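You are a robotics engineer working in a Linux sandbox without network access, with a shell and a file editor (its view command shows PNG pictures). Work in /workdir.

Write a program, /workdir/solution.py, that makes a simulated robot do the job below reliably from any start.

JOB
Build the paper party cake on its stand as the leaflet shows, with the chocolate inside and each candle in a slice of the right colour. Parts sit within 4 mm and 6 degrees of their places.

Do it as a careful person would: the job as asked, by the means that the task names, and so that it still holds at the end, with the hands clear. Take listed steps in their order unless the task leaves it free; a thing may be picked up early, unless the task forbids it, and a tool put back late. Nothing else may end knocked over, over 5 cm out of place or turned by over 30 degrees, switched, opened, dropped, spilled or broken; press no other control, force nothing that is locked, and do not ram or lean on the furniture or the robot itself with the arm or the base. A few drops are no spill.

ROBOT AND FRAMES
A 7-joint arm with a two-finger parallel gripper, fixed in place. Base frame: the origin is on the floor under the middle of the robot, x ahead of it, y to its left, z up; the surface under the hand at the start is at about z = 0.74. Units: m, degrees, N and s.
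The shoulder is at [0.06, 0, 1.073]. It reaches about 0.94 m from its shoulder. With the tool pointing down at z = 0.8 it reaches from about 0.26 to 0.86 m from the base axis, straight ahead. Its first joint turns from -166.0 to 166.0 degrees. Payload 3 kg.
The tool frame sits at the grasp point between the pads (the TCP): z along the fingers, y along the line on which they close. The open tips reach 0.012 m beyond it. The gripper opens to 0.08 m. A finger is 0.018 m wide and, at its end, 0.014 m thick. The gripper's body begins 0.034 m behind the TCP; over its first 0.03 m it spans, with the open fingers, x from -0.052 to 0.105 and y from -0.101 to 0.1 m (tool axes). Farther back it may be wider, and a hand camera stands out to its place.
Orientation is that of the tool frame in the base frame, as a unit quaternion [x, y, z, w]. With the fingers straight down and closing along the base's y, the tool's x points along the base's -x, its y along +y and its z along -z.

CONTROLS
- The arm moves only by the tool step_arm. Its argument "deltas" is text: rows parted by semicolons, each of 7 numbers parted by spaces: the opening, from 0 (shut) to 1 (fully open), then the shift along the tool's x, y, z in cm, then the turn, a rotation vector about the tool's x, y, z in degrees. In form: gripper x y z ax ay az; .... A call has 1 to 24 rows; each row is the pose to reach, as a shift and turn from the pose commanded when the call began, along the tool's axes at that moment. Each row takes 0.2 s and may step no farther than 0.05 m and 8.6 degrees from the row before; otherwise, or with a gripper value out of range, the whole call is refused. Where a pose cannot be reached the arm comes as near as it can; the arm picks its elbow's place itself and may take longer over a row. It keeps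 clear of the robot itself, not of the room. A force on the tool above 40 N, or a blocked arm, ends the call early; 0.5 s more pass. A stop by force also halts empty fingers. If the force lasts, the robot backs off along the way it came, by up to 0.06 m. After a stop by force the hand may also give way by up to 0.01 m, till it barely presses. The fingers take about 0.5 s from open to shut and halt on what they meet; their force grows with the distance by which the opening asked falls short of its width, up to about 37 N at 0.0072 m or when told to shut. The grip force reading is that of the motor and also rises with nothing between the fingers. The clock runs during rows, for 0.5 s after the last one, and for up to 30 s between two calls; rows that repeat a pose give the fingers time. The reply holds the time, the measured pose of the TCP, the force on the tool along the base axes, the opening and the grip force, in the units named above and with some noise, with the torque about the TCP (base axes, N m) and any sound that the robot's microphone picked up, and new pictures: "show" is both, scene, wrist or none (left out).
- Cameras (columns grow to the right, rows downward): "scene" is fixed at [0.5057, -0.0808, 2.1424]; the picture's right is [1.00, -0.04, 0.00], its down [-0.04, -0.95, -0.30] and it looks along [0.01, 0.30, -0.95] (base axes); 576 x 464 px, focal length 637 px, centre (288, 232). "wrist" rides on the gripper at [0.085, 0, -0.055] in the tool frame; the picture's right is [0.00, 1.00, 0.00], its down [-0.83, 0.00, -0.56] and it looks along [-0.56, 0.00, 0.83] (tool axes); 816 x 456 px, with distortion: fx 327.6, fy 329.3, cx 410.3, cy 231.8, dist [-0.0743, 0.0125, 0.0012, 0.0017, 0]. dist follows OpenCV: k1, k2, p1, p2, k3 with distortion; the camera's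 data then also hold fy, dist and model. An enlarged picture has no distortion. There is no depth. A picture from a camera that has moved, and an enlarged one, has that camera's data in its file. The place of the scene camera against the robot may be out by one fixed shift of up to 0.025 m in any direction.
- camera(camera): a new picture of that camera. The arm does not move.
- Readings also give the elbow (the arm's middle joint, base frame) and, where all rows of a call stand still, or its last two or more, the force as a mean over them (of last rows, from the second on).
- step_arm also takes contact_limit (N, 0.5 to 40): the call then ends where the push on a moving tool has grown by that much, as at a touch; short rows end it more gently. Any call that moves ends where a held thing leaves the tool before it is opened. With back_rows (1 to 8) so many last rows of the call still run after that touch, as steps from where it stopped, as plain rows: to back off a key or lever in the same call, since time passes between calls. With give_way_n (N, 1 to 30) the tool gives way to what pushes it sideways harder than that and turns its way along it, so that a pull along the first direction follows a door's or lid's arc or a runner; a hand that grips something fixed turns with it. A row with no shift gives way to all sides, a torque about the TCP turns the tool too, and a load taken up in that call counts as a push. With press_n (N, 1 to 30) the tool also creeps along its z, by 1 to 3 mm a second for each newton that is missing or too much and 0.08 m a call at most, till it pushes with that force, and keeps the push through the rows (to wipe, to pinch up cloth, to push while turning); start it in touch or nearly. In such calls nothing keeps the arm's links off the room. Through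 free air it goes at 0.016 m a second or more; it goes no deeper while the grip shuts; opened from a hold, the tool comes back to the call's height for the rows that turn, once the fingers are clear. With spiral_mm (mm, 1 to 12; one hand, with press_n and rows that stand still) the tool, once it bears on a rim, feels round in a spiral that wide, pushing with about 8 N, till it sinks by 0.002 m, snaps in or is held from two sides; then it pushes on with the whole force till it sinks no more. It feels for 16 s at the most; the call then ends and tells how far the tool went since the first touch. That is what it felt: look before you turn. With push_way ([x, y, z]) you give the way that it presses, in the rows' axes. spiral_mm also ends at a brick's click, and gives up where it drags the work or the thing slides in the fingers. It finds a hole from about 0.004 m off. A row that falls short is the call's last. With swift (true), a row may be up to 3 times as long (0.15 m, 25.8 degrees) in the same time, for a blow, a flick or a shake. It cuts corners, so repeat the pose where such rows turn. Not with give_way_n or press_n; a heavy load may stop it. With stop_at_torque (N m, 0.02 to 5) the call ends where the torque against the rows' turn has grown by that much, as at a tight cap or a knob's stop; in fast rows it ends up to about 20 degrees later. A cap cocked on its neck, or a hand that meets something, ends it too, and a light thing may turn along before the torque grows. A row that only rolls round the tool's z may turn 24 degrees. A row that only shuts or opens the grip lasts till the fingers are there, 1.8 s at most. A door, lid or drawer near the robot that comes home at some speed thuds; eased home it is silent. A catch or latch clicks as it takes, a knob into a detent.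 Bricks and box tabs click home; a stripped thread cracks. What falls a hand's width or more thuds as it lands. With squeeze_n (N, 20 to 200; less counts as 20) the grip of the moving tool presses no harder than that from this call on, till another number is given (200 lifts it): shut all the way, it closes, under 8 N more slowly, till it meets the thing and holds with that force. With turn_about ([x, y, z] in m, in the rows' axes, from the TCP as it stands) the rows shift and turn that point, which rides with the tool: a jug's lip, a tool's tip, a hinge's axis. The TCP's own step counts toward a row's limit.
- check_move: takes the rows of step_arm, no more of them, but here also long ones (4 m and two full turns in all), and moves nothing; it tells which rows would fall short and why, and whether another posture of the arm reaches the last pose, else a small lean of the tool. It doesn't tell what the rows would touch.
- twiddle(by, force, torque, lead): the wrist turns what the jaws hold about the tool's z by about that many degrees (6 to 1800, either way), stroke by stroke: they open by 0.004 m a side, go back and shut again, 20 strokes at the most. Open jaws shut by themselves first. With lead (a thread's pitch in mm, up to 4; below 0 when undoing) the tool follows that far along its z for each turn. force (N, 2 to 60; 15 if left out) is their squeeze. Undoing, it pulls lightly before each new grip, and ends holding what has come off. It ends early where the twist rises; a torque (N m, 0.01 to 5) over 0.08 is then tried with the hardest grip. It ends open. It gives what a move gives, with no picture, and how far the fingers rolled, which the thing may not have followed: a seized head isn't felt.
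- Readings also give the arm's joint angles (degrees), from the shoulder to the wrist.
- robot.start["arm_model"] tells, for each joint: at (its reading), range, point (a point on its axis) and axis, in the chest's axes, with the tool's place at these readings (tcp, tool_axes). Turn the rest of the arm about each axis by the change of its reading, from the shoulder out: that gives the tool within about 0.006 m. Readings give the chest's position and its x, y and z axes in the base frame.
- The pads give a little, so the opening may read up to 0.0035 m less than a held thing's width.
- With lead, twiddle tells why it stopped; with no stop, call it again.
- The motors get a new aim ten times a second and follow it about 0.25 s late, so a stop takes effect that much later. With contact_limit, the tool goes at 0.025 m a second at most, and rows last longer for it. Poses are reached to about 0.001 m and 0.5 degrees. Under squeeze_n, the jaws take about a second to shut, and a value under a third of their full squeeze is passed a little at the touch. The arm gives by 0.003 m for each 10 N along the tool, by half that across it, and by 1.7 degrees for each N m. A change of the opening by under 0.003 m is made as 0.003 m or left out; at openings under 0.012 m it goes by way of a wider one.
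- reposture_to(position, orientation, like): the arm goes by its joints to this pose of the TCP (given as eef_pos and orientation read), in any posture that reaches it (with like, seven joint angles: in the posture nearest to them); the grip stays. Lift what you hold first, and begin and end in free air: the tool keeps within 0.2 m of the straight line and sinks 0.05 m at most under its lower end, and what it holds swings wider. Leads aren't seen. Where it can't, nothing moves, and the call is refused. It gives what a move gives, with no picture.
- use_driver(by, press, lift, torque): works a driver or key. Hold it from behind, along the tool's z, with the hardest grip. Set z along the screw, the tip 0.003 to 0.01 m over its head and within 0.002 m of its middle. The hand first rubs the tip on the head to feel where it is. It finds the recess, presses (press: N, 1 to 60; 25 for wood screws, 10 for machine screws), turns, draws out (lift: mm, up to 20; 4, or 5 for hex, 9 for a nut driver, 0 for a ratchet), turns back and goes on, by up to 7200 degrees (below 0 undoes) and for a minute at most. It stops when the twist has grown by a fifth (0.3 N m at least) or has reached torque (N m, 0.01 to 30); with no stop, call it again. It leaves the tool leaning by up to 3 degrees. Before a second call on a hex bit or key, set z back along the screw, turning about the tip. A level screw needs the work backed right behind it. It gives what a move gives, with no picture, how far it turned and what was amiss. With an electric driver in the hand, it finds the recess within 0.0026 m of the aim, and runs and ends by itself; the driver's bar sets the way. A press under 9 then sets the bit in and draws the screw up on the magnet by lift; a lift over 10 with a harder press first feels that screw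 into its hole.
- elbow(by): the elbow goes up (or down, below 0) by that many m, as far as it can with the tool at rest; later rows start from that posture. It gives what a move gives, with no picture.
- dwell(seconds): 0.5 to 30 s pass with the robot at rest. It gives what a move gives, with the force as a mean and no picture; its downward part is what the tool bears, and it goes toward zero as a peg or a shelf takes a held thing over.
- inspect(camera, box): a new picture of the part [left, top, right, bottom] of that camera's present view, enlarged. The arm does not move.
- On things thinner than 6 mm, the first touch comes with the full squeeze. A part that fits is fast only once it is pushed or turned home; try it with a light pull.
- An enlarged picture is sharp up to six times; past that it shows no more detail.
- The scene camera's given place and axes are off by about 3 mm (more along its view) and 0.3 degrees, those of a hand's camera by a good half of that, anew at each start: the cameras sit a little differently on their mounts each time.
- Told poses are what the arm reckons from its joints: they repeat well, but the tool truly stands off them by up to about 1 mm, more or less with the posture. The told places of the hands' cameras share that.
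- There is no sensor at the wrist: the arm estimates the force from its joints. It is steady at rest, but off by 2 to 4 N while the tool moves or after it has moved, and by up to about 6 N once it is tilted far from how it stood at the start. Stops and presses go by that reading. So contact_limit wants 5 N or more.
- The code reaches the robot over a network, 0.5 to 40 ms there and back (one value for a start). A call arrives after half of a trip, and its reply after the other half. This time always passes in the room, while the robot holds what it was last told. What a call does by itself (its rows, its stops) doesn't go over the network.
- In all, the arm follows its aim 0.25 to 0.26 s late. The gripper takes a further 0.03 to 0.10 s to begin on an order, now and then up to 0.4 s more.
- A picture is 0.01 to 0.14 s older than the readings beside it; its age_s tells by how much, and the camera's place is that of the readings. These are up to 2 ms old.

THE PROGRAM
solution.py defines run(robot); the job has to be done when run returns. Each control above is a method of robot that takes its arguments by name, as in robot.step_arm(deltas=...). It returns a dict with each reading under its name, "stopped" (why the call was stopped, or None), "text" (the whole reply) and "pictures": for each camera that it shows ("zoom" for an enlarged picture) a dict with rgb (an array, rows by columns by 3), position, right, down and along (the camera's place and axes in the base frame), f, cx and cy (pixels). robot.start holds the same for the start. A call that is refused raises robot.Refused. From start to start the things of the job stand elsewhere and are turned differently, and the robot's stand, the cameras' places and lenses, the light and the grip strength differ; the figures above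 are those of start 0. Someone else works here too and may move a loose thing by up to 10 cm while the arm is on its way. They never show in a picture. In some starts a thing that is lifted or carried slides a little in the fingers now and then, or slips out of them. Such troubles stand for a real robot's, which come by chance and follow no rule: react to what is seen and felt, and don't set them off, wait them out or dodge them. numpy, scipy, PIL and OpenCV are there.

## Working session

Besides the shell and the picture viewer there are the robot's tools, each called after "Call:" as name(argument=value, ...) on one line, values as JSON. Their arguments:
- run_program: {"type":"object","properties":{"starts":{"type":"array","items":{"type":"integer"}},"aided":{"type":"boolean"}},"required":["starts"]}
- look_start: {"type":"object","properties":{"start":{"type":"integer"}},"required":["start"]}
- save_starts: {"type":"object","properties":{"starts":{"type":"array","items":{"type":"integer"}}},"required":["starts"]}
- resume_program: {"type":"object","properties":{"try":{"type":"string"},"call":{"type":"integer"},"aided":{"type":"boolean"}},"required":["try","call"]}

Start 0 reads:
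clock: 0.0
eef_pos: [0.4334, 0.2191, 1.0329]
orientation: [0.0, 1.0, 0.0, 0.001]
force: [0.0, 0.0, 0.0]
wrist_torque: [0.0, 0.0, 0.0]
opening: 0.0799
grip_force: 0.1
joint angles: [29.0, -17.2, 1.4, 143.2, 0.4, 53.9, 30.1]
elbow: [0.0461, -0.0049, 1.3989]
chest position: [-0.0001, -0.0001, 1.073]
chest axes: [[1.0, 0.0, 0.0], [0.0, 1.0, 0.0], [0.0, 0.0, 1.0]]
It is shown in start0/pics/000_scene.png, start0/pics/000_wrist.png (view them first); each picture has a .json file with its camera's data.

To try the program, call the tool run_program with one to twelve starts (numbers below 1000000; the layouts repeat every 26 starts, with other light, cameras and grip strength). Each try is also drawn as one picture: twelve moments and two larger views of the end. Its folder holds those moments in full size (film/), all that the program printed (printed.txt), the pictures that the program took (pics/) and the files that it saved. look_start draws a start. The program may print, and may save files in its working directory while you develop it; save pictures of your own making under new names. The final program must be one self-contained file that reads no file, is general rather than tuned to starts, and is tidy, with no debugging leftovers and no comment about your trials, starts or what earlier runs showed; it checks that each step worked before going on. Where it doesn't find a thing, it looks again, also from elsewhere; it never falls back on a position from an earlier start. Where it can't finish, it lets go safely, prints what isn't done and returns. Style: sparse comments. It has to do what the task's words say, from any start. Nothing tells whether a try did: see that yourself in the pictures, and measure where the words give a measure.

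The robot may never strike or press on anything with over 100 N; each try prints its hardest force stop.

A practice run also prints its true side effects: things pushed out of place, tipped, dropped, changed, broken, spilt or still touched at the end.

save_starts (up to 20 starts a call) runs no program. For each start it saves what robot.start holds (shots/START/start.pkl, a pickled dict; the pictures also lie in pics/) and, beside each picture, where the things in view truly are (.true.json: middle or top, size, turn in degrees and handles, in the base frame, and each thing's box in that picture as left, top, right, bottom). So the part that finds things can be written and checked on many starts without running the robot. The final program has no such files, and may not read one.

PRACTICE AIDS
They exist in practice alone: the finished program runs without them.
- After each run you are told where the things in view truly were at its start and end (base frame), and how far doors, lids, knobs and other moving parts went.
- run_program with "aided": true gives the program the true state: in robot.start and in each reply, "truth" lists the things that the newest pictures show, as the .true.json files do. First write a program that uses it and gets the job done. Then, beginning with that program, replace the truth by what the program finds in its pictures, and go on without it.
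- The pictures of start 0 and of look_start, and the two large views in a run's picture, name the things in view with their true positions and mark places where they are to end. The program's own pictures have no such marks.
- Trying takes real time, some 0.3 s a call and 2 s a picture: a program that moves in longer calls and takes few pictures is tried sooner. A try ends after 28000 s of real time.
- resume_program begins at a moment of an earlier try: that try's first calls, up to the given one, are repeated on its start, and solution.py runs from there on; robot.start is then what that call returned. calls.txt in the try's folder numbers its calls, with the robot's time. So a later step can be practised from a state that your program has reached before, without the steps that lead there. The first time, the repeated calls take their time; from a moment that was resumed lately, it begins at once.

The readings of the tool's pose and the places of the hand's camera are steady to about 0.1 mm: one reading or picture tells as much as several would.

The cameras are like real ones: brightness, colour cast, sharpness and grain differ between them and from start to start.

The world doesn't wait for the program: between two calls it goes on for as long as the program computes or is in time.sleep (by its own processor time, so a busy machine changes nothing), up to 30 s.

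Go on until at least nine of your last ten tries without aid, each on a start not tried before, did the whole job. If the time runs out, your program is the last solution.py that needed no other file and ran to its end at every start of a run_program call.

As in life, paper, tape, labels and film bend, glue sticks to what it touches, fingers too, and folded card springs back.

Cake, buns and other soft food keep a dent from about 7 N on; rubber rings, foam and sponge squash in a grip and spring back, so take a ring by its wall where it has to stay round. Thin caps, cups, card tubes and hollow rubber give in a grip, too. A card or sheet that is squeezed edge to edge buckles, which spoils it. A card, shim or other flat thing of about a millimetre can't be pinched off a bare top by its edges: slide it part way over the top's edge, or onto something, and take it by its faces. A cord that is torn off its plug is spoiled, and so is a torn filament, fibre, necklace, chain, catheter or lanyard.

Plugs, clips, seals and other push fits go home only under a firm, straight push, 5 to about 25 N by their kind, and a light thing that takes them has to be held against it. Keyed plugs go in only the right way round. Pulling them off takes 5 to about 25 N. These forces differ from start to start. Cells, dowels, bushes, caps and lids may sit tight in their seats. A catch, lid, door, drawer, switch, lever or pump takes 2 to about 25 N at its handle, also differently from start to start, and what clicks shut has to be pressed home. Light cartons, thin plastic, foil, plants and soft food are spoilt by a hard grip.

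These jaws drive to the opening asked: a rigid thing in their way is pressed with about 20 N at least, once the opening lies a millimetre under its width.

```bash
cd /workdir; ls -laR . | head -50; cat start0/pics/*.json; nproc; free -g; python3 -V; pip list 2>/dev/null
```

```text
.:
total 16
drwxr-xr-x  4 agent agent 4096 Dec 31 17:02 .
drwxr-xr-x 22 root  root  4096 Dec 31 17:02 ..
drwxr-xr-x  2 agent agent 4096 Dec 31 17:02 pics
drwxr-xr-x  3 agent agent 4096 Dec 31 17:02 start0

./pics:
total 8
drwxr-xr-x 2 agent agent 4096 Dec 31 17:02 .
drwxr-xr-x 4 agent agent 4096 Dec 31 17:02 ..

./start0:
total 12
drwxr-xr-x 3 agent agent 4096 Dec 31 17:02 .
drwxr-xr-x 4 agent agent 4096 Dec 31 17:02 ..
drwxr-xr-x 2 agent agent 4096 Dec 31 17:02 pics

./start0/pics:
total 1040
drwxr-xr-x 2 agent agent   4096 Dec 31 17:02 .
drwxr-xr-x 3 agent agent   4096 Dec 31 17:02 ..
-rw-r--r-- 1 agent agent    199 Jan  1  1970 000_scene.json
-rw-r--r-- 1 agent agent 473134 Jan  1  1970 000_scene.png
-rw-r--r-- 1 agent agent    274 Jan  1  1970 000_wrist.json
-rw-r--r-- 1 agent agent 571351 Jan  1  1970 000_wrist.png
{"position": [0.5057, -0.0808, 2.1424], "right": [0.9993, -0.0381, 0.0], "down": [-0.0363, -0.9517, -0.3048], "along": [0.0116, 0.3045, -0.9524], "f": 637.4, "cx": 288.0, "cy": 232.0, "age_s": 0.066}{"position": [0.3486, 0.219, 1.0884], "right": [-0.0012, 1.0, -0.0013], "down": [0.8261, 0.0018, 0.5634], "along": [0.5634, -0.0004, -0.8261], "f": 327.6, "cx": 410.3, "cy": 231.8, "fy": 329.3, "dist": [-0.0743, 0.0125, 0.0012, 0.0017, 0], "model": "radial", "age_s": 0.023}2
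               total        used        free      shared  buff/cache   available
Mem:               3           0           3           0           0           3
Swap:              0           0           0
Python 3.13.15
```

View /workdir/start0/pics/000_scene.png

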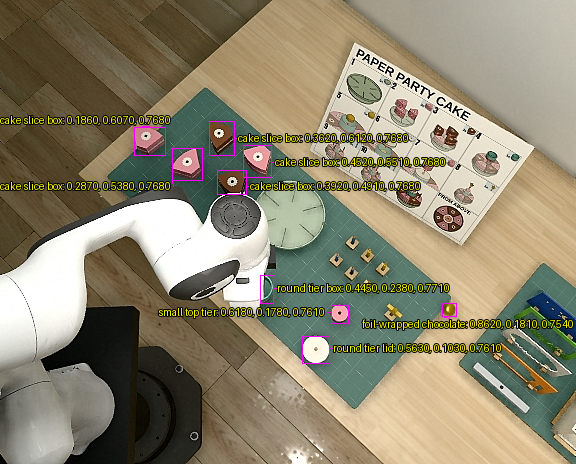

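View /workdir/start0/pics/000_wrist.png

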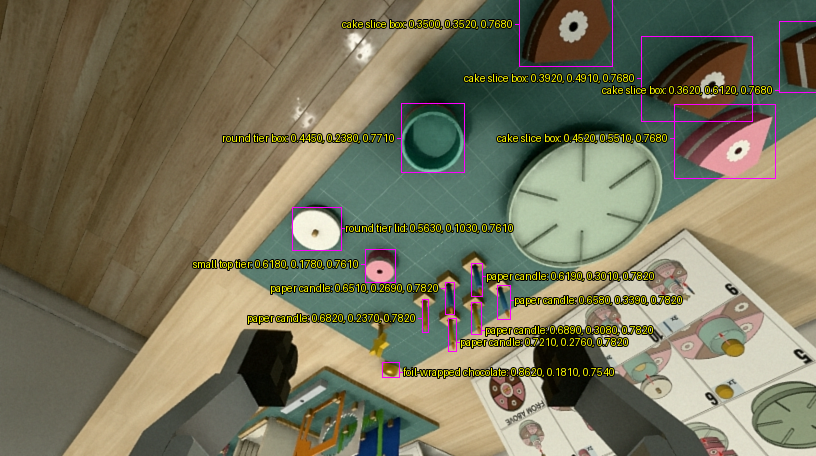

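Call:
save_starts(starts=[0,1,2,3,4,5,6,7,8,9,10,11,12])

```text
shots/0: start.pkl, pics/000_scene.true.json, pics/000_wrist.true.json
shots/1: start.pkl, pics/000_scene.true.json, pics/000_wrist.true.json
shots/2: start.pkl, pics/000_scene.true.json, pics/000_wrist.true.json
shots/3: start.pkl, pics/000_scene.true.json, pics/000_wrist.true.json
shots/4: start.pkl, pics/000_scene.true.json, pics/000_wrist.true.json
shots/5: start.pkl, pics/000_scene.true.json, pics/000_wrist.true.json
shots/6: start.pkl, pics/000_scene.true.json, pics/000_wrist.true.json
shots/7: start.pkl, pics/000_scene.true.json, pics/000_wrist.true.json
shots/8: start.pkl, pics/000_scene.true.json, pics/000_wrist.true.json
shots/9: start.pkl, pics/000_scene.true.json, pics/000_wrist.true.json
shots/10: start.pkl, pics/000_scene.true.json, pics/000_wrist.true.json
shots/11: start.pkl, pics/000_scene.true.json, pics/000_wrist.true.json
shots/12: start.pkl, pics/000_scene.true.json, pics/000_wrist.true.json
```

```bash
cd /workdir; python3 -c "
import numpy, scipy, cv2, PIL
print(numpy.__version__, scipy.__version__, cv2.__version__, PIL.__version__)"; python3 -m pip list 2>/dev/null; ls -R shots | head -30; cat shots/0/pics/*true.json
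```

```text
2.3.5 1.16.1 4.12.0 12.3.0
shots:
0
1
10
11
12
2
3
4
5
6
7
8
9

shots/0:
pics
start.pkl

shots/0/pics:
000_scene.json
000_scene.png
000_scene.true.json
000_wrist.json
000_wrist.png
000_wrist.true.json

shots/1:
pics
start.pkl
{"time_s": 0.0, "things": [{"name": "cake slice box", "centre": [0.452, 0.551, 0.768], "size": [0.073, 0.052, 0.038], "yaw": -45.0, "tilt": 0, "foot_top_z": [0.749, 0.787], "box": [243, 145, 271, 177]}, {"name": "paper candle", "centre": [0.658, 0.339, 0.782], "size": [0.007, 0.007, 0.066], "yaw": -45.0, "tilt": 0, "foot_top_z": [0.749, 0.815]}, {"name": "cake slice box", "centre": [0.35, 0.352, 0.768], "size": [0.073, 0.052, 0.038], "yaw": -25.0, "tilt": 0, "foot_top_z": [0.749, 0.787]}, {"name": "paper candle", "centre": [0.689, 0.308, 0.782], "size": [0.007, 0.007, 0.066], "yaw": -45.0, "tilt": 0, "foot_top_z": [0.749, 0.815]}, {"name": "cake slice box", "centre": [0.186, 0.607, 0.768], "size": [0.073, 0.052, 0.038], "yaw": 160.0, "tilt": 0, "foot_top_z": [0.749, 0.787], "box": [134, 127, 165, 155]}, {"name": "paper candle", "centre": [0.651, 0.269, 0.782], "size": [0.007, 0.007, 0.066], "yaw": -45.0, "tilt": 0, "foot_top_z": [0.749, 0.815]}, {"name": "cake slice box", "centre": [0.392, 0.491, 0.768], "size": [0.073, 0.052, 0.038], "yaw": -45.0, "tilt": 0, "foot_top_z": [0.749, 0.787], "box": [217, 170, 246, 194]}, {"name": "paper candle", "centre": [0.721, 0.276, 0.782], "size": [0.007, 0.007, 0.066], "yaw": -45.0, "tilt": 0, "foot_top_z": [0.749, 0.815]}, {"name": "cake slice box", "centre": [0.287, 0.538, 0.768], "size": [0.073, 0.052, 0.038], "yaw": -139.0, "tilt": 0, "foot_top_z": [0.749, 0.787], "box": [172, 148, 202, 180]}, {"name": "paper candle", "centre": [0.619, 0.301, 0.782], "size": [0.007, 0.007, 0.066], "yaw": -45.0, "tilt":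 0, "foot_top_z": [0.749, 0.815]}, {"name": "cake slice box", "centre": [0.362, 0.612, 0.768], "size": [0.073, 0.052, 0.038], "yaw": -79.0, "tilt": 0, "foot_top_z": [0.749, 0.787], "box": [209, 121, 234, 155]}, {"name": "paper candle", "centre": [0.682, 0.237, 0.782], "size": [0.007, 0.007, 0.066], "yaw": -45.0, "tilt": 0, "foot_top_z": [0.749, 0.815]}, {"name": "round tier box", "centre": [0.445, 0.238, 0.771], "size": [0.058, 0.058, 0.044], "yaw": 75.0, "tilt": 0, "foot_top_z": [0.749, 0.793], "box": [260, 275, 273, 303]}, {"name": "foil-wrapped chocolate", "centre": [0.862, 0.181, 0.754], "size": [0.028, 0.028, 0.019], "yaw": 7.0, "tilt": 27, "foot_top_z": [0.736, 0.771], "box": [442, 303, 456, 316]}, {"name": "round tier lid", "centre": [0.563, 0.103, 0.761], "size": [0.058, 0.058, 0.024], "yaw": -33.0, "tilt": 0, "foot_top_z": [0.749, 0.773], "box": [302, 336, 329, 363]}, {"name": "small top tier", "centre": [0.618, 0.178, 0.761], "size": [0.036, 0.036, 0.024], "yaw": -128.0, "tilt": 0, "foot_top_z": [0.749, 0.773], "box": [331, 305, 348, 323]}]}{"time_s": 0.0, "things": [{"name": "cake slice box", "centre": [0.452, 0.551, 0.768], "size": [0.073, 0.052, 0.038], "yaw": -45.0, "tilt": 0, "foot_top_z": [0.749, 0.787], "box": [674, 104, 775, 178]}, {"name": "paper candle", "centre": [0.658, 0.339, 0.782], "size": [0.007, 0.007, 0.066], "yaw": -45.0, "tilt": 0, "foot_top_z": [0.749, 0.815], "box": [497, 285, 510, 319]}, {"name": "cake slice box", "centre": [0.35, 0.352, 0.768], "size": [0.073, 0.052, 0.038], "yaw": -25.0, "tilt": 0, "foot_top_z": [0.749, 0.787], "box": [519, -19, 612, 66]}, {"name": "paper candle", "centre": [0.689, 0.308, 0.782], "size": [0.007, 0.007, 0.066], "yaw": -45.0, "tilt": 0, "foot_top_z": [0.749, 0.815], "box": [471, 302, 481, 334]}, {"name":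 "cake slice box", "centre": [0.186, 0.607, 0.768], "size": [0.073, 0.052, 0.038], "yaw": 160.0, "tilt": 0, "foot_top_z": [0.749, 0.787]}, {"name": "paper candle", "centre": [0.651, 0.269, 0.782], "size": [0.007, 0.007, 0.066], "yaw": -45.0, "tilt": 0, "foot_top_z": [0.749, 0.815], "box": [445, 282, 454, 314]}, {"name": "cake slice box", "centre": [0.392, 0.491, 0.768], "size": [0.073, 0.052, 0.038], "yaw": -45.0, "tilt": 0, "foot_top_z": [0.749, 0.787], "box": [641, 36, 752, 121]}, {"name": "paper candle", "centre": [0.721, 0.276, 0.782], "size": [0.007, 0.007, 0.066], "yaw": -45.0, "tilt": 0, "foot_top_z": [0.749, 0.815], "box": [448, 318, 456, 351]}, {"name": "cake slice box", "centre": [0.287, 0.538, 0.768], "size": [0.073, 0.052, 0.038], "yaw": -139.0, "tilt": 0, "foot_top_z": [0.749, 0.787]}, {"name": "paper candle", "centre": [0.619, 0.301, 0.782], "size": [0.007, 0.007, 0.066], "yaw": -45.0, "tilt": 0, "foot_top_z": [0.749, 0.815], "box": [471, 263, 482, 296]}, {"name": "cake slice box", "centre": [0.362, 0.612, 0.768], "size": [0.073, 0.052, 0.038], "yaw": -79.0, "tilt": 0, "foot_top_z": [0.749, 0.787], "box": [779, 21, 838, 92]}, {"name": "paper candle", "centre": [0.682, 0.237, 0.782], "size": [0.007, 0.007, 0.066], "yaw": -45.0, "tilt": 0, "foot_top_z": [0.749, 0.815], "box": [422, 299, 428, 332]}, {"name": "round tier box", "centre": [0.445, 0.238, 0.771], "size": [0.058, 0.058, 0.044], "yaw": 75.0, "tilt": 0, "foot_top_z": [0.749, 0.793], "box": [401, 103, 464, 172]}, {"name": "foil-wrapped chocolate", "centre": [0.862, 0.181, 0.754], "size": [0.028, 0.028, 0.019], "yaw": 7.0, "tilt": 27, "foot_top_z": [0.736, 0.771], "box": [382, 362, 399, 377]}, {"name": "round tier lid", "centre": [0.563, 0.103, 0.761], "size": [0.058, 0.058, 0.024], "yaw": -33.0, "tilt":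 0, "foot_top_z": [0.749, 0.773], "box": [292, 207, 341, 250]}, {"name": "small top tier", "centre": [0.618, 0.178, 0.761], "size": [0.036, 0.036, 0.024], "yaw": -128.0, "tilt": 0, "foot_top_z": [0.749, 0.773], "box": [365, 249, 395, 282]}]}
```

Call:
save_starts(starts=[13,14,15,16,17,18,19,20,21,22,23,24,25])

```text
shots/13: start.pkl, pics/000_scene.true.json, pics/000_wrist.true.json
shots/14: start.pkl, pics/000_scene.true.json, pics/000_wrist.true.json
shots/15: start.pkl, pics/000_scene.true.json, pics/000_wrist.true.json
shots/16: start.pkl, pics/000_scene.true.json, pics/000_wrist.true.json
shots/17: start.pkl, pics/000_scene.true.json, pics/000_wrist.true.json
shots/18: start.pkl, pics/000_scene.true.json, pics/000_wrist.true.json
shots/19: start.pkl, pics/000_scene.true.json, pics/000_wrist.true.json
shots/20: start.pkl, pics/000_scene.true.json, pics/000_wrist.true.json
shots/21: start.pkl, pics/000_scene.true.json, pics/000_wrist.true.json
shots/22: start.pkl, pics/000_scene.true.json, pics/000_wrist.true.json
shots/23: start.pkl, pics/000_scene.true.json, pics/000_wrist.true.json
shots/24: start.pkl, pics/000_scene.true.json, pics/000_wrist.true.json
shots/25: start.pkl, pics/000_scene.true.json, pics/000_wrist.true.json
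```

```bash
cd /workdir; python3 -c "
import pickle
d=pickle.load(open('shots/0/start.pkl','rb'))
for k,v in d.items():
    if k=='pictures':
        for c,p in v.items(): print(c,{a:(b if a!='rgb' else b.shape) for a,b in p.items()})
    else: print(k,repr(v))
"
python3 -c "
from PIL import Image
ims=[Image.open(f'shots/{i}/pics/000_scene.png') for i in range(12)]
W,H=ims[0].size
for k in range(2):
    m=Image.new('RGB',(W*3,H*2))
    for i in range(6): m.paste(ims[k*6+i],((i%3)*W,(i//3)*H))
    m.save(f'/tmp/m{k}.png')
"
```

```text
stopped None
text 'clock: 0.0\neef_pos: [0.4334, 0.2191, 1.0329]\norientation: [0.0, 1.0, 0.0, 0.001]\nforce: [0.0, 0.0, 0.0]\nwrist_torque: [0.0, 0.0, 0.0]\nopening: 0.0799\ngrip_force: 0.1\njoint angles: [29.0, -17.2, 1.4, 143.2, 0.4, 53.9, 30.1]\nelbow: [0.0461, -0.0049, 1.3989]\nchest position: [-0.0001, -0.0001, 1.073]\nchest axes: [[1.0, 0.0, 0.0], [0.0, 1.0, 0.0], [0.0, 0.0, 1.0]]'
clock 0.0
eef_pos [0.4334, 0.2191, 1.0329]
orientation [0.0, 1.0, 0.0, 0.001]
force [0.0, 0.0, 0.0]
wrist_torque [0.0, 0.0, 0.0]
opening 0.0799
grip_force 0.1
joint angles [29.0, -17.2, 1.4, 143.2, 0.4, 53.9, 30.1]
elbow [0.0461, -0.0049, 1.3989]
chest position [-0.0001, -0.0001, 1.073]
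chest axes [[1.0, 0.0, 0.0], [0.0, 1.0, 0.0], [0.0, 0.0, 1.0]]
scene {'position': array([ 0.5057, -0.0808,  2.1424]), 'right': array([ 0.9993, -0.0381,  0.    ]), 'down': array([-0.0363, -0.9517, -0.3048]), 'along': array([ 0.0116,  0.3045, -0.9524]), 'f': 637.4, 'cx': 288.0, 'cy': 232.0, 'age_s': 0.066, 'rgb': (464, 576, 3)}
wrist {'position': array([0.3486, 0.219 , 1.0884]), 'right': array([-0.0012,  1.    , -0.0013]), 'down': array([0.8261, 0.0018, 0.5634]), 'along': array([ 5.634e-01, -4.000e-04, -8.261e-01]), 'f': 327.6, 'cx': 410.3, 'cy': 231.8, 'fy': 329.3, 'dist': array([-0.0743,  0.0125,  0.0012,  0.0017,  0.    ]), 'model': 'radial', 'age_s': 0.023, 'rgb': (456, 816, 3)}
arm_model {'at': [29.0, -17.16, 1.41, 143.21, 0.43, 53.88, 30.12], 'range': [[-164.0, 164.0], [-99.0, 99.0], [-164.0, 164.0], [6.0, 174.0], [-164.0, 164.0], [-33.0, 179.0], [-209.0, 119.0]], 'point': [[0.06, 0.0, 0.0], [0.06, 0.0, 0.0], [-0.0215, -0.0452, 0.3019], [0.0464, -0.0052, 0.3263], [0.3568, 0.1752, 0.1669], [0.3568, 0.1752, 0.1669], [0.4331, 0.2193, 0.06]], 'axis': [[0.0, 0.0, 1.0], [-0.4848, 0.8746, 0.0], [-0.258, -0.143, 0.9555], [-0.5053, 0.8629, -0.0073], [0.6998, 0.4048, -0.5886], [-0.5015, 0.8652, -0.0012], [0.0016, -0.0005, -1.0]], 'slides': [False, False, False, False, False, False, False], 'tcp': [0.4332, 0.2192, -0.04], 'tool_axes': [[-1.0, 0.0004, -0.0016], [0.0004, 1.0, -0.0005], [0.0016, -0.0005, -1.0]]}
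```

View /tmp/m0.png

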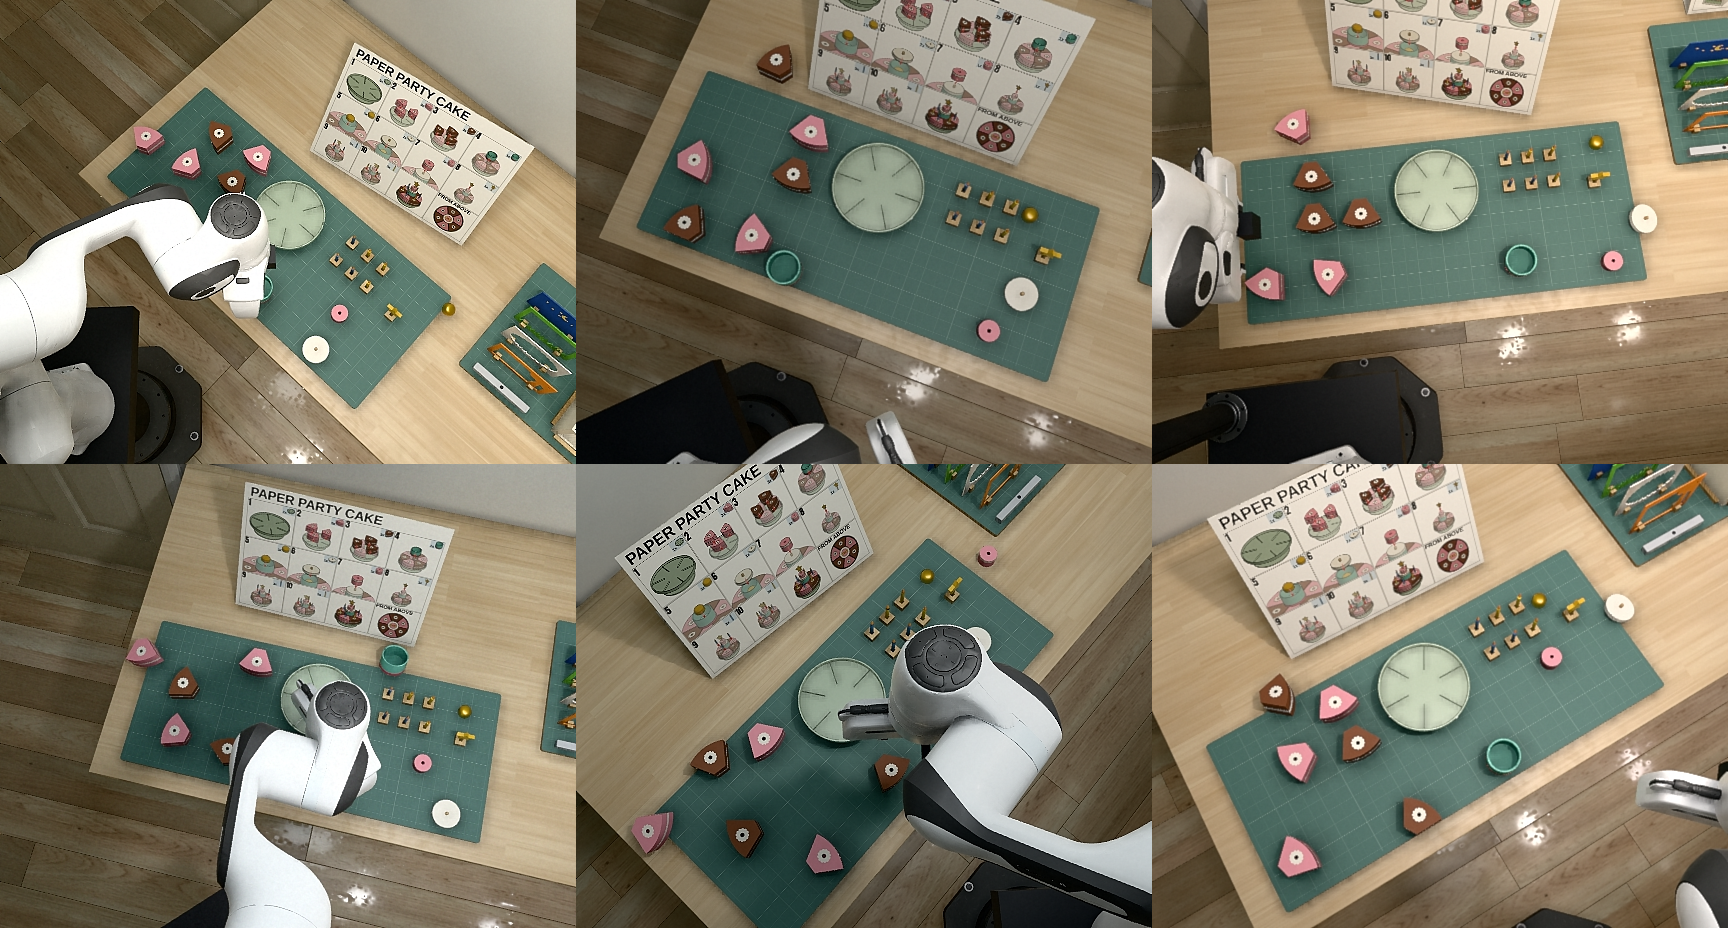

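View /tmp/m1.png

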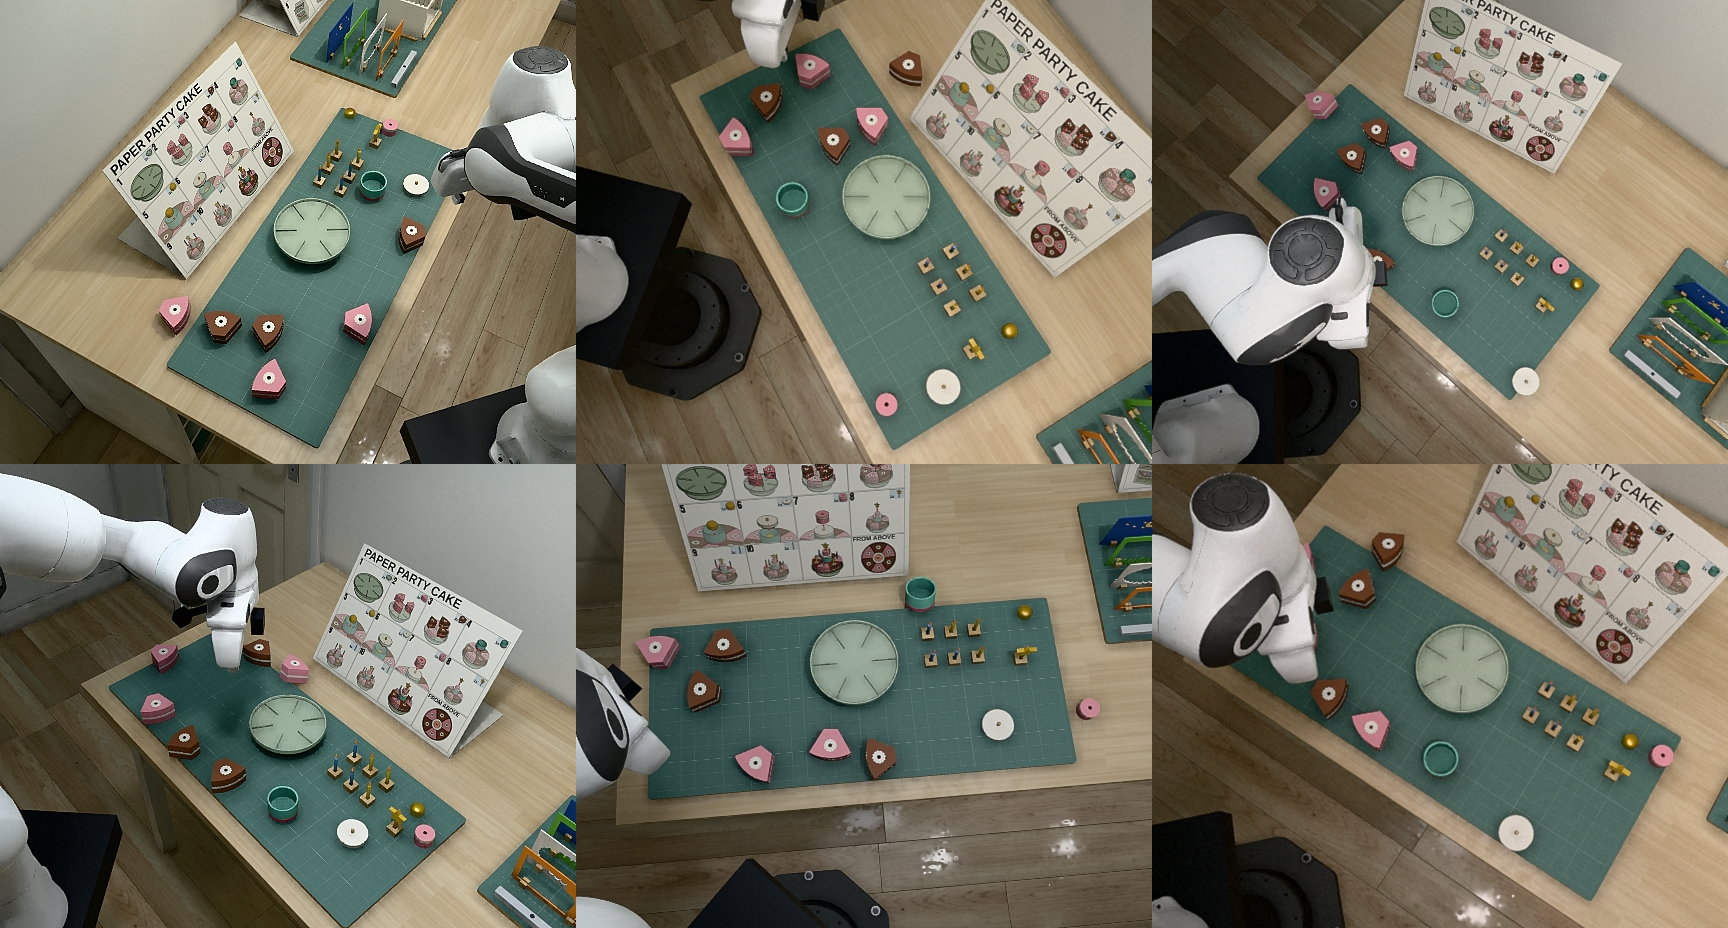

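```bash
cd /workdir; python3 -c "
from PIL import Image
ims=[Image.open(f'shots/{i}/pics/000_scene.png') for i in range(12,26)]
W,H=ims[0].size
m=Image.new('RGB',(W*4,H*4))
for i in range(14): m.paste(ims[i],((i%4)*W,(i//4)*H))
m=m.resize((W*4*3//4,H*4*3//4),Image.LANCZOS)
m.save(f'/tmp/m0.png')
"
python3 -c "
import json,pickle,numpy as np
for i in range(26):
    d=pickle.load(open(f'shots/{i}/start.pkl','rb'))
    t=json.load(open(f'shots/{i}/pics/000_scene.true.json'))['things']
    s=d['pictures']['scene']
    c=[x for x in t if x['name']=='paper candle']
    print(i,d['eef_pos'],d['orientation'],d['chest position'],'cam',s['position'],s['along'],s['f'],len(t),c[0]['yaw'],c[0]['foot_top_z'], np.round(np.mean([x['centre'] for x in c],0),3), 'rmin/max %.2f %.2f'%(min(np.hypot(x['centre'][0]-0.06,x['centre'][1]) for x in t),max(np.hypot(x['centre'][0]-.06,x['centre'][1]) for x in t)))
"
```

```text
0 [0.4334, 0.2191, 1.0329] [0.0, 1.0, 0.0, 0.001] [-0.0001, -0.0001, 1.073] cam [ 0.5057 -0.0808  2.1424] [ 0.0116  0.3045 -0.9524] 637.4 16 -45.0 [0.749, 0.815] [0.67  0.288 0.782] rmin/max 0.45 0.82
1 [0.3983, -0.0521, 1.0292] [0.001, 1.0, 0.0, 0.001] [0.0001, -0.0001, 1.073] cam [0.4062 0.1311 1.765 ] [ 0.0801  0.177  -0.9809] 571.9 16 -45.0 [0.749, 0.815] [0.706 0.253 0.782] rmin/max 0.42 0.79
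2 [-0.0302, 0.4518, 1.0068] [0.001, 1.0, 0.0, 0.0] [-0.0, 0.0001, 1.073] cam [0.2567 0.2935 1.7968] [ 0.0212  0.182  -0.9831] 538.7 16 0.0 [0.749, 0.815] [0.47  0.578 0.782] rmin/max 0.41 0.83
3 [0.4091, 0.3106, 1.0182] [0.0, 1.0, 0.0, 0.0] [0.0, 0.0, 1.073] cam [0.2449 0.146  2.1045] [ 0.1431  0.2313 -0.9623] 637.4 16 -45.0 [0.749, 0.815] [0.635 0.324 0.782] rmin/max 0.42 0.76
4 [0.3875, 0.3679, 1.0444] [0.0, 1.0, 0.0, 0.0] [0.0, 0.0003, 1.0728] cam [0.196  0.4395 1.826 ] [ 0.293  -0.0173 -0.956 ] 584.1 16 -45.0 [0.749, 0.815] [0.67  0.359 0.782] rmin/max 0.48 0.85
5 [0.3952, 0.1105, 1.0797] [0.0, 1.0, 0.0, 0.0] [0.0003, -0.0, 1.073] cam [0.2593 0.3856 1.7858] [ 0.2653  0.0674 -0.9618] 584.9 16 -45.0 [0.749, 0.815] [0.706 0.394 0.782] rmin/max 0.53 0.87
6 [0.4055, 0.0263, 1.0676] [0.001, 1.0, 0.0, 0.0] [-0.0, 0.0001, 1.0732] cam [-0.1275  0.5048  1.9136] [ 0.5252 -0.1548 -0.8368] 637.4 16 -45.0 [0.749, 0.815] [0.74  0.146 0.782] rmin/max 0.38 0.85
7 [0.3614, 0.4277, 1.0476] [0.0, 1.0, 0.0, -0.001] [-0.0001, 0.0001, 1.0731] cam [ 0.5824 -0.0387  1.7271] [-0.074   0.2686 -0.9604] 535.7 16 -45.0 [0.749, 0.815] [0.706 0.182 0.782] rmin/max 0.38 0.78
8 [0.4113, 0.2569, 1.0815] [0.0, 1.0, 0.0, -0.001] [-0.0001, 0.0001, 1.0728] cam [0.5405 0.1579 1.8005] [ 0.0172  0.2114 -0.9772] 460.8 16 -45.0 [0.749, 0.815] [0.706 0.324 0.782] rmin/max 0.48 0.83
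9 [0.3899, 0.4019, 1.0198] [0.001, 1.0, 0.0, 0.0] [-0.0, 0.0001, 1.073] cam [ 0.5386 -0.5022  1.7713] [-0.0473  0.7091 -0.7036] 637.4 16 -45.0 [0.749, 0.815] [0.635 0.324 0.782] rmin/max 0.43 0.76
10 [0.2234, 0.4138, 1.0682] [-0.001, 1.0, 0.0, 0.0] [-0.0, 0.0001, 1.0732] cam [0.2852 0.0445 1.7938] [ 0.2067  0.173  -0.963 ] 578.0 16 -45.0 [0.749, 0.815] [0.706 0.182 0.782] rmin/max 0.39 0.80
11 [0.3943, 0.3965, 1.0397] [0.001, 1.0, 0.0, 0.0] [0.0, 0.0, 1.0729] cam [0.5279 0.0579 1.8034] [ 0.0569  0.2696 -0.9613] 608.3 16 -45.0 [0.749, 0.815] [0.776 0.253 0.782] rmin/max 0.49 0.88
12 [0.4383, -0.0527, 1.1062] [0.0, 1.0, 0.0, 0.0] [-0.0, 0.0001, 1.073] cam [0.3826 0.1948 1.8128] [ 0.145   0.1676 -0.9751] 636.8 16 -45.0 [0.749, 0.815] [0.706 0.253 0.782] rmin/max 0.44 0.79
13 [0.1861, 0.3705, 1.0639] [0.0, 1.0, 0.001, 0.0] [-0.0001, -0.0001, 1.0728] cam [0.2614 0.2361 1.8131] [ 0.1775  0.1042 -0.9786] 520.9 16 -45.0 [0.749, 0.815] [0.706 0.253 0.782] rmin/max 0.44 0.76
14 [0.4065, 0.1153, 1.0589] [0.001, 1.0, 0.0, 0.0] [-0.0001, -0.0001, 1.073] cam [0.2312 0.535  1.7611] [ 0.2287 -0.1768 -0.9573] 489.8 16 -45.0 [0.749, 0.815] [0.706 0.253 0.782] rmin/max 0.43 0.77
15 [0.1894, 0.3403, 1.0947] [0.001, 1.0, 0.001, 0.0] [-0.0003, 0.0, 1.0731] cam [0.4977 0.1631 1.764 ] [ 0.0644  0.1596 -0.9851] 545.8 16 -45.0 [0.749, 0.815] [0.74  0.288 0.782] rmin/max 0.49 0.80
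16 [0.2775, 0.3936, 1.0539] [0.0, 1.0, -0.001, 0.0] [-0.0001, 0.0001, 1.0731] cam [0.4781 0.0793 1.7782] [ 0.1038  0.1611 -0.9815] 496.6 16 -45.0 [0.749, 0.815] [0.776 0.253 0.782] rmin/max 0.47 0.84
17 [0.4641, 0.2507, 1.0659] [0.0, 1.0, 0.0, 0.0] [0.0001, 0.0, 1.0729] cam [ 0.7421 -0.4138  1.3378] [-0.199   0.7802 -0.593 ] 513.0 16 -45.0 [0.749, 0.815] [0.74  0.218 0.782] rmin/max 0.41 0.80
18 [0.4759, 0.0939, 1.0441] [0.0, 1.0, 0.0, 0.0] [-0.0001, -0.0, 1.0732] cam [-0.3552  0.5651  1.9335] [ 0.5705 -0.1346 -0.8102] 637.4 16 -45.0 [0.749, 0.815] [0.67  0.359 0.782] rmin/max 0.48 0.82
19 [0.4361, 0.077, 1.0515] [0.0, 1.0, 0.0, 0.0] [-0.0001, 0.0003, 1.0729] cam [0.4265 0.2191 1.796 ] [ 0.1777  0.2255 -0.9579] 590.9 16 -45.0 [0.749, 0.815] [0.74  0.359 0.782] rmin/max 0.53 0.88
20 [0.3675, 0.4224, 1.0092] [0.0, 1.0, 0.0, 0.0] [-0.0001, 0.0001, 1.073] cam [0.2428 0.1729 2.1253] [ 0.1667  0.1863 -0.9682] 637.4 16 -45.0 [0.749, 0.815] [0.67  0.359 0.782] rmin/max 0.47 0.83
21 [0.1429, 0.3952, 1.0113] [0.001, 1.0, 0.0, 0.0] [-0.0, 0.0002, 1.073] cam [0.2394 0.2016 1.7537] [ 0.3283  0.2254 -0.9173] 575.1 16 -45.0 [0.749, 0.815] [0.74  0.359 0.782] rmin/max 0.54 0.89
22 [0.5062, 0.0707, 1.074] [0.0, 1.0, 0.0, 0.0] [0.0, -0.0, 1.073] cam [0.2043 0.3893 1.6989] [ 0.3922 -0.0205 -0.9196] 519.2 16 -45.0 [0.749, 0.815] [0.74  0.288 0.782] rmin/max 0.48 0.83
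23 [0.4407, -0.0325, 1.0471] [0.001, 1.0, 0.0, 0.0] [0.0001, 0.0, 1.0732] cam [0.2276 0.2493 1.8032] [ 0.2375  0.119  -0.9641] 621.3 16 -45.0 [0.749, 0.815] [0.67  0.288 0.782] rmin/max 0.44 0.80
24 [0.1533, 0.3888, 1.0628] [0.0, 1.0, 0.0, 0.0] [-0.0, -0.0002, 1.073] cam [0.2814 0.1526 1.8178] [ 0.1832  0.101  -0.9779] 545.8 16 -45.0 [0.749, 0.815] [0.74  0.218 0.782] rmin/max 0.43 0.86
25 [0.2075, 0.4997, 1.0803] [0.0, 1.0, 0.001, 0.0] [0.0, 0.0001, 1.073] cam [0.3971 0.3481 1.7921] [ 0.0874  0.0557 -0.9946] 491.5 16 -45.0 [0.749, 0.815] [0.74  0.359 0.782] rmin/max 0.53 0.84
```

View /tmp/m0.png

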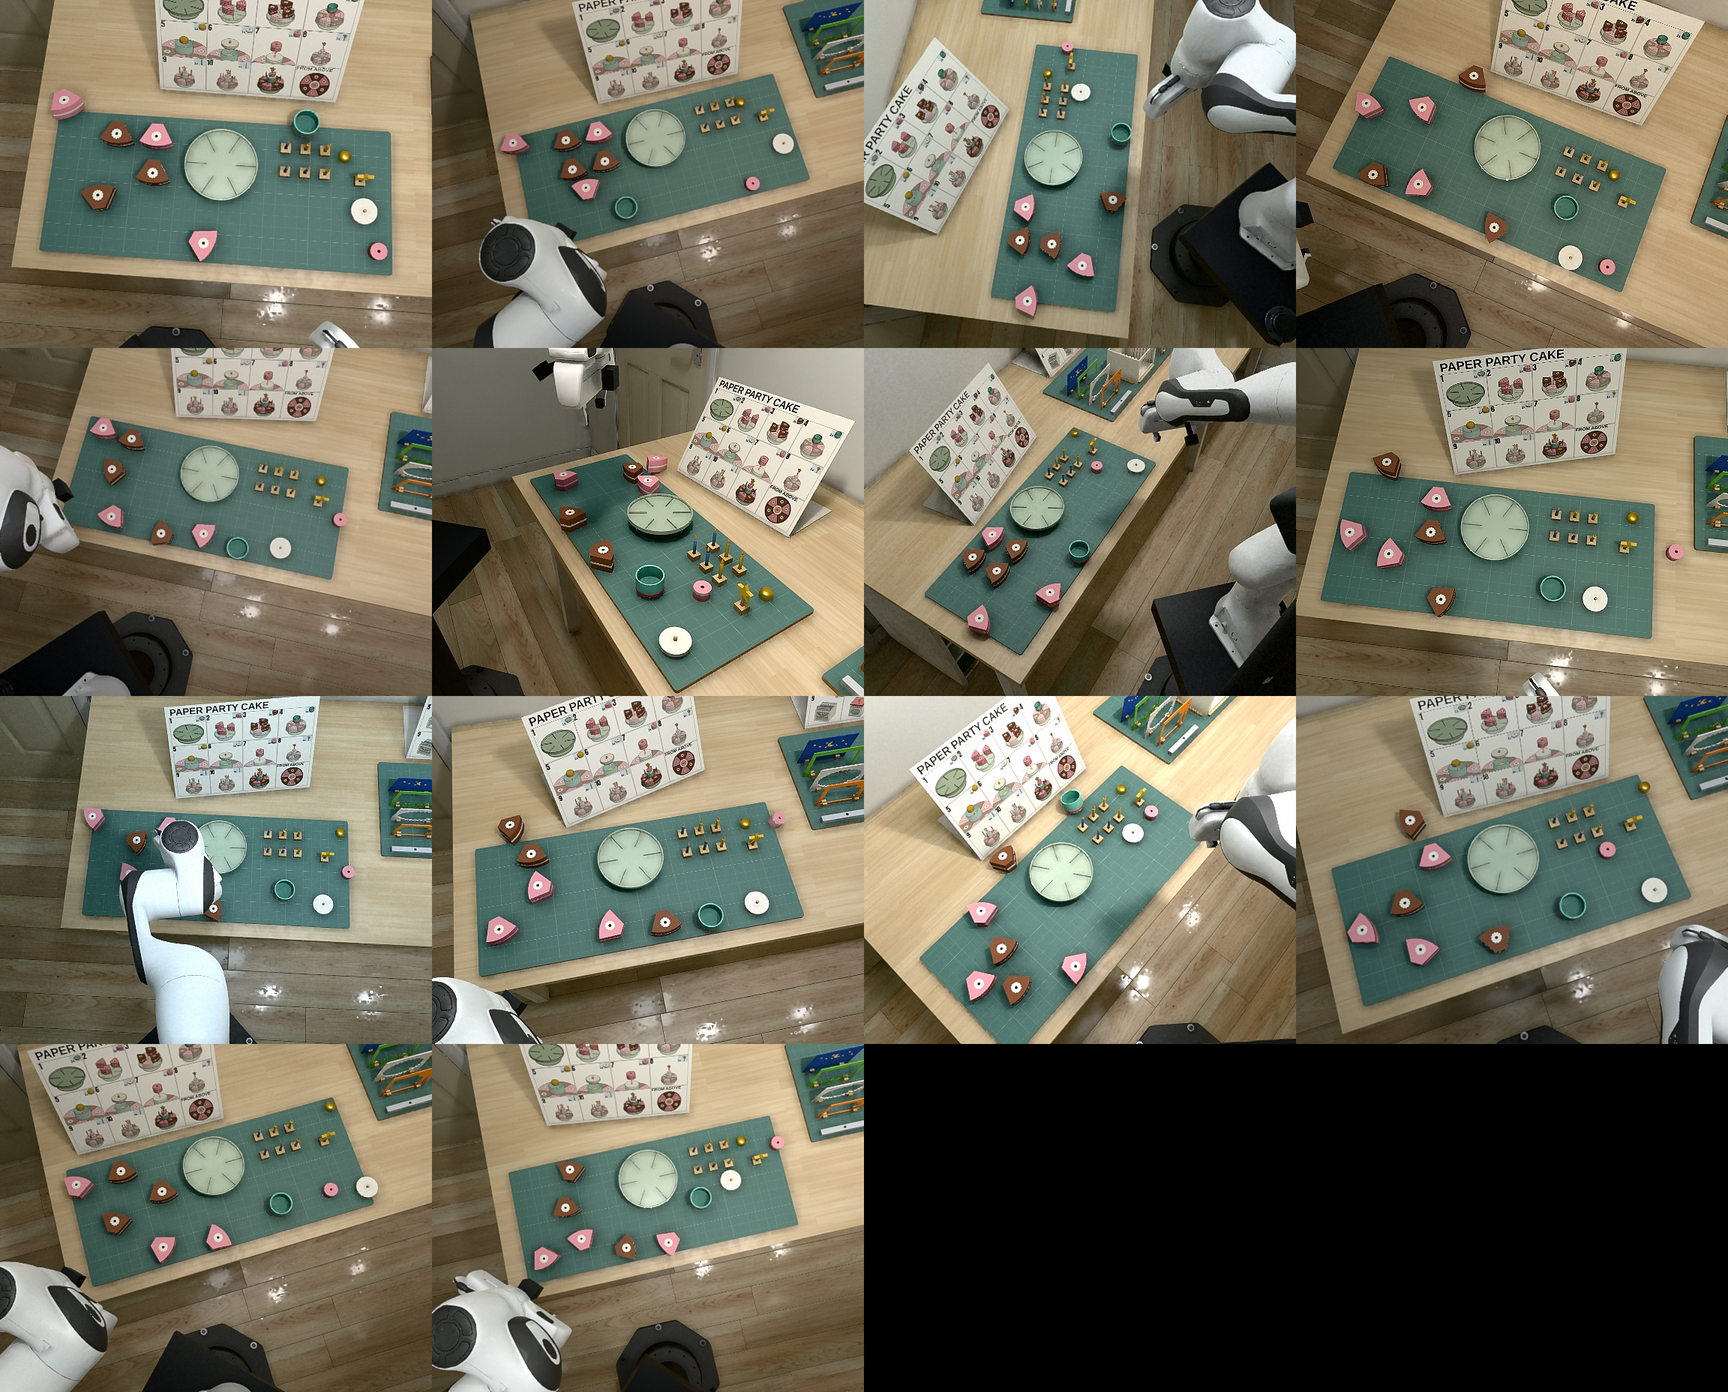

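```bash
mkdir -p /workdir/dev; cd /workdir; cat > dev/base.py <<'EOF'
import numpy as np, cv2, pickle, time
from scipy.spatial.transform import Rotation as Rot

def down(yaw_deg, tilt=0.0):
    """tool x points to heading yaw_deg+180; camera looks toward heading yaw_deg"""
    return Rot.from_euler('z', yaw_deg, degrees=True) * Rot.from_quat([0,1,0,0]) * Rot.from_euler('y', tilt, degrees=True)

class Arm:
    def __init__(s, robot):
        s.r = robot; s.last = robot.start; s.g = 1.0; s.n=0
    @property
    def p(s): return np.array(s.last['eef_pos'])
    @property
    def R(s): return Rot.from_quat(s.last['orientation'])
    def go(s, p, R=None, g=None, step=0.04, hold=1, **kw):
        if g is not None: s.g = g
        R = s.R if R is None else R
        while True:
            d = s.R.inv().apply(np.array(p)-s.p); rv = (s.R.inv()*R).as_rotvec(degrees=True)
            n = int(max(1, np.ceil(np.linalg.norm(d)/step), np.ceil(np.linalg.norm(rv)/8)))
            ks = [min(1,(k+1)/n) for k in range(n+hold)][:24]
            rows = ';'.join('%.4f '%s.g + ' '.join('%.4f'%v for v in [*(d*100*k), *(rv*k)]) for k in ks)
            s.last = s.r.step_arm(deltas=rows, **kw)
            if ks[-1]==1 or s.last['stopped']: return s.last
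    def shot(s, name, cam='wrist', box=None):
        r = s.r.camera(camera=cam) if box is None else s.r.inspect(camera=cam, box=box)
        pic = r['pictures'][cam if box is None else 'zoom']
        pickle.dump(r, open(name+'.pkl','wb'))
        return pic
EOF
cat dev/base.py > solution.py; cat >> solution.py <<'EOF'

def run(robot):
    a = Arm(robot)
    print(robot.start.get('truth'))
    t=time.time()
    r=robot.inspect(camera='scene', box=[300,30,545,250]); print(r['text'], {k:(v if k!='rgb' else v.shape) for k,v in r['pictures']['zoom'].items()}, time.time()-t)
    r=a.go([0.56,0.47,1.0], down(45,-15)); print(r['text'])
    a.shot('a')
    for i,b in enumerate([[100,100,410,300],[400,100,710,300],[100,256,410,456],[400,256,710,456]]):
        p=a.shot('z%d'%i,box=b); print({k:(v if k!='rgb' else v.shape) for k,v in p.items()})
    r=a.go([0.50,0.41,0.92], down(45)); print(r['text'])
    a.shot('b')
    a.shot('s','scene')
EOF
```

```text
(no output)
```

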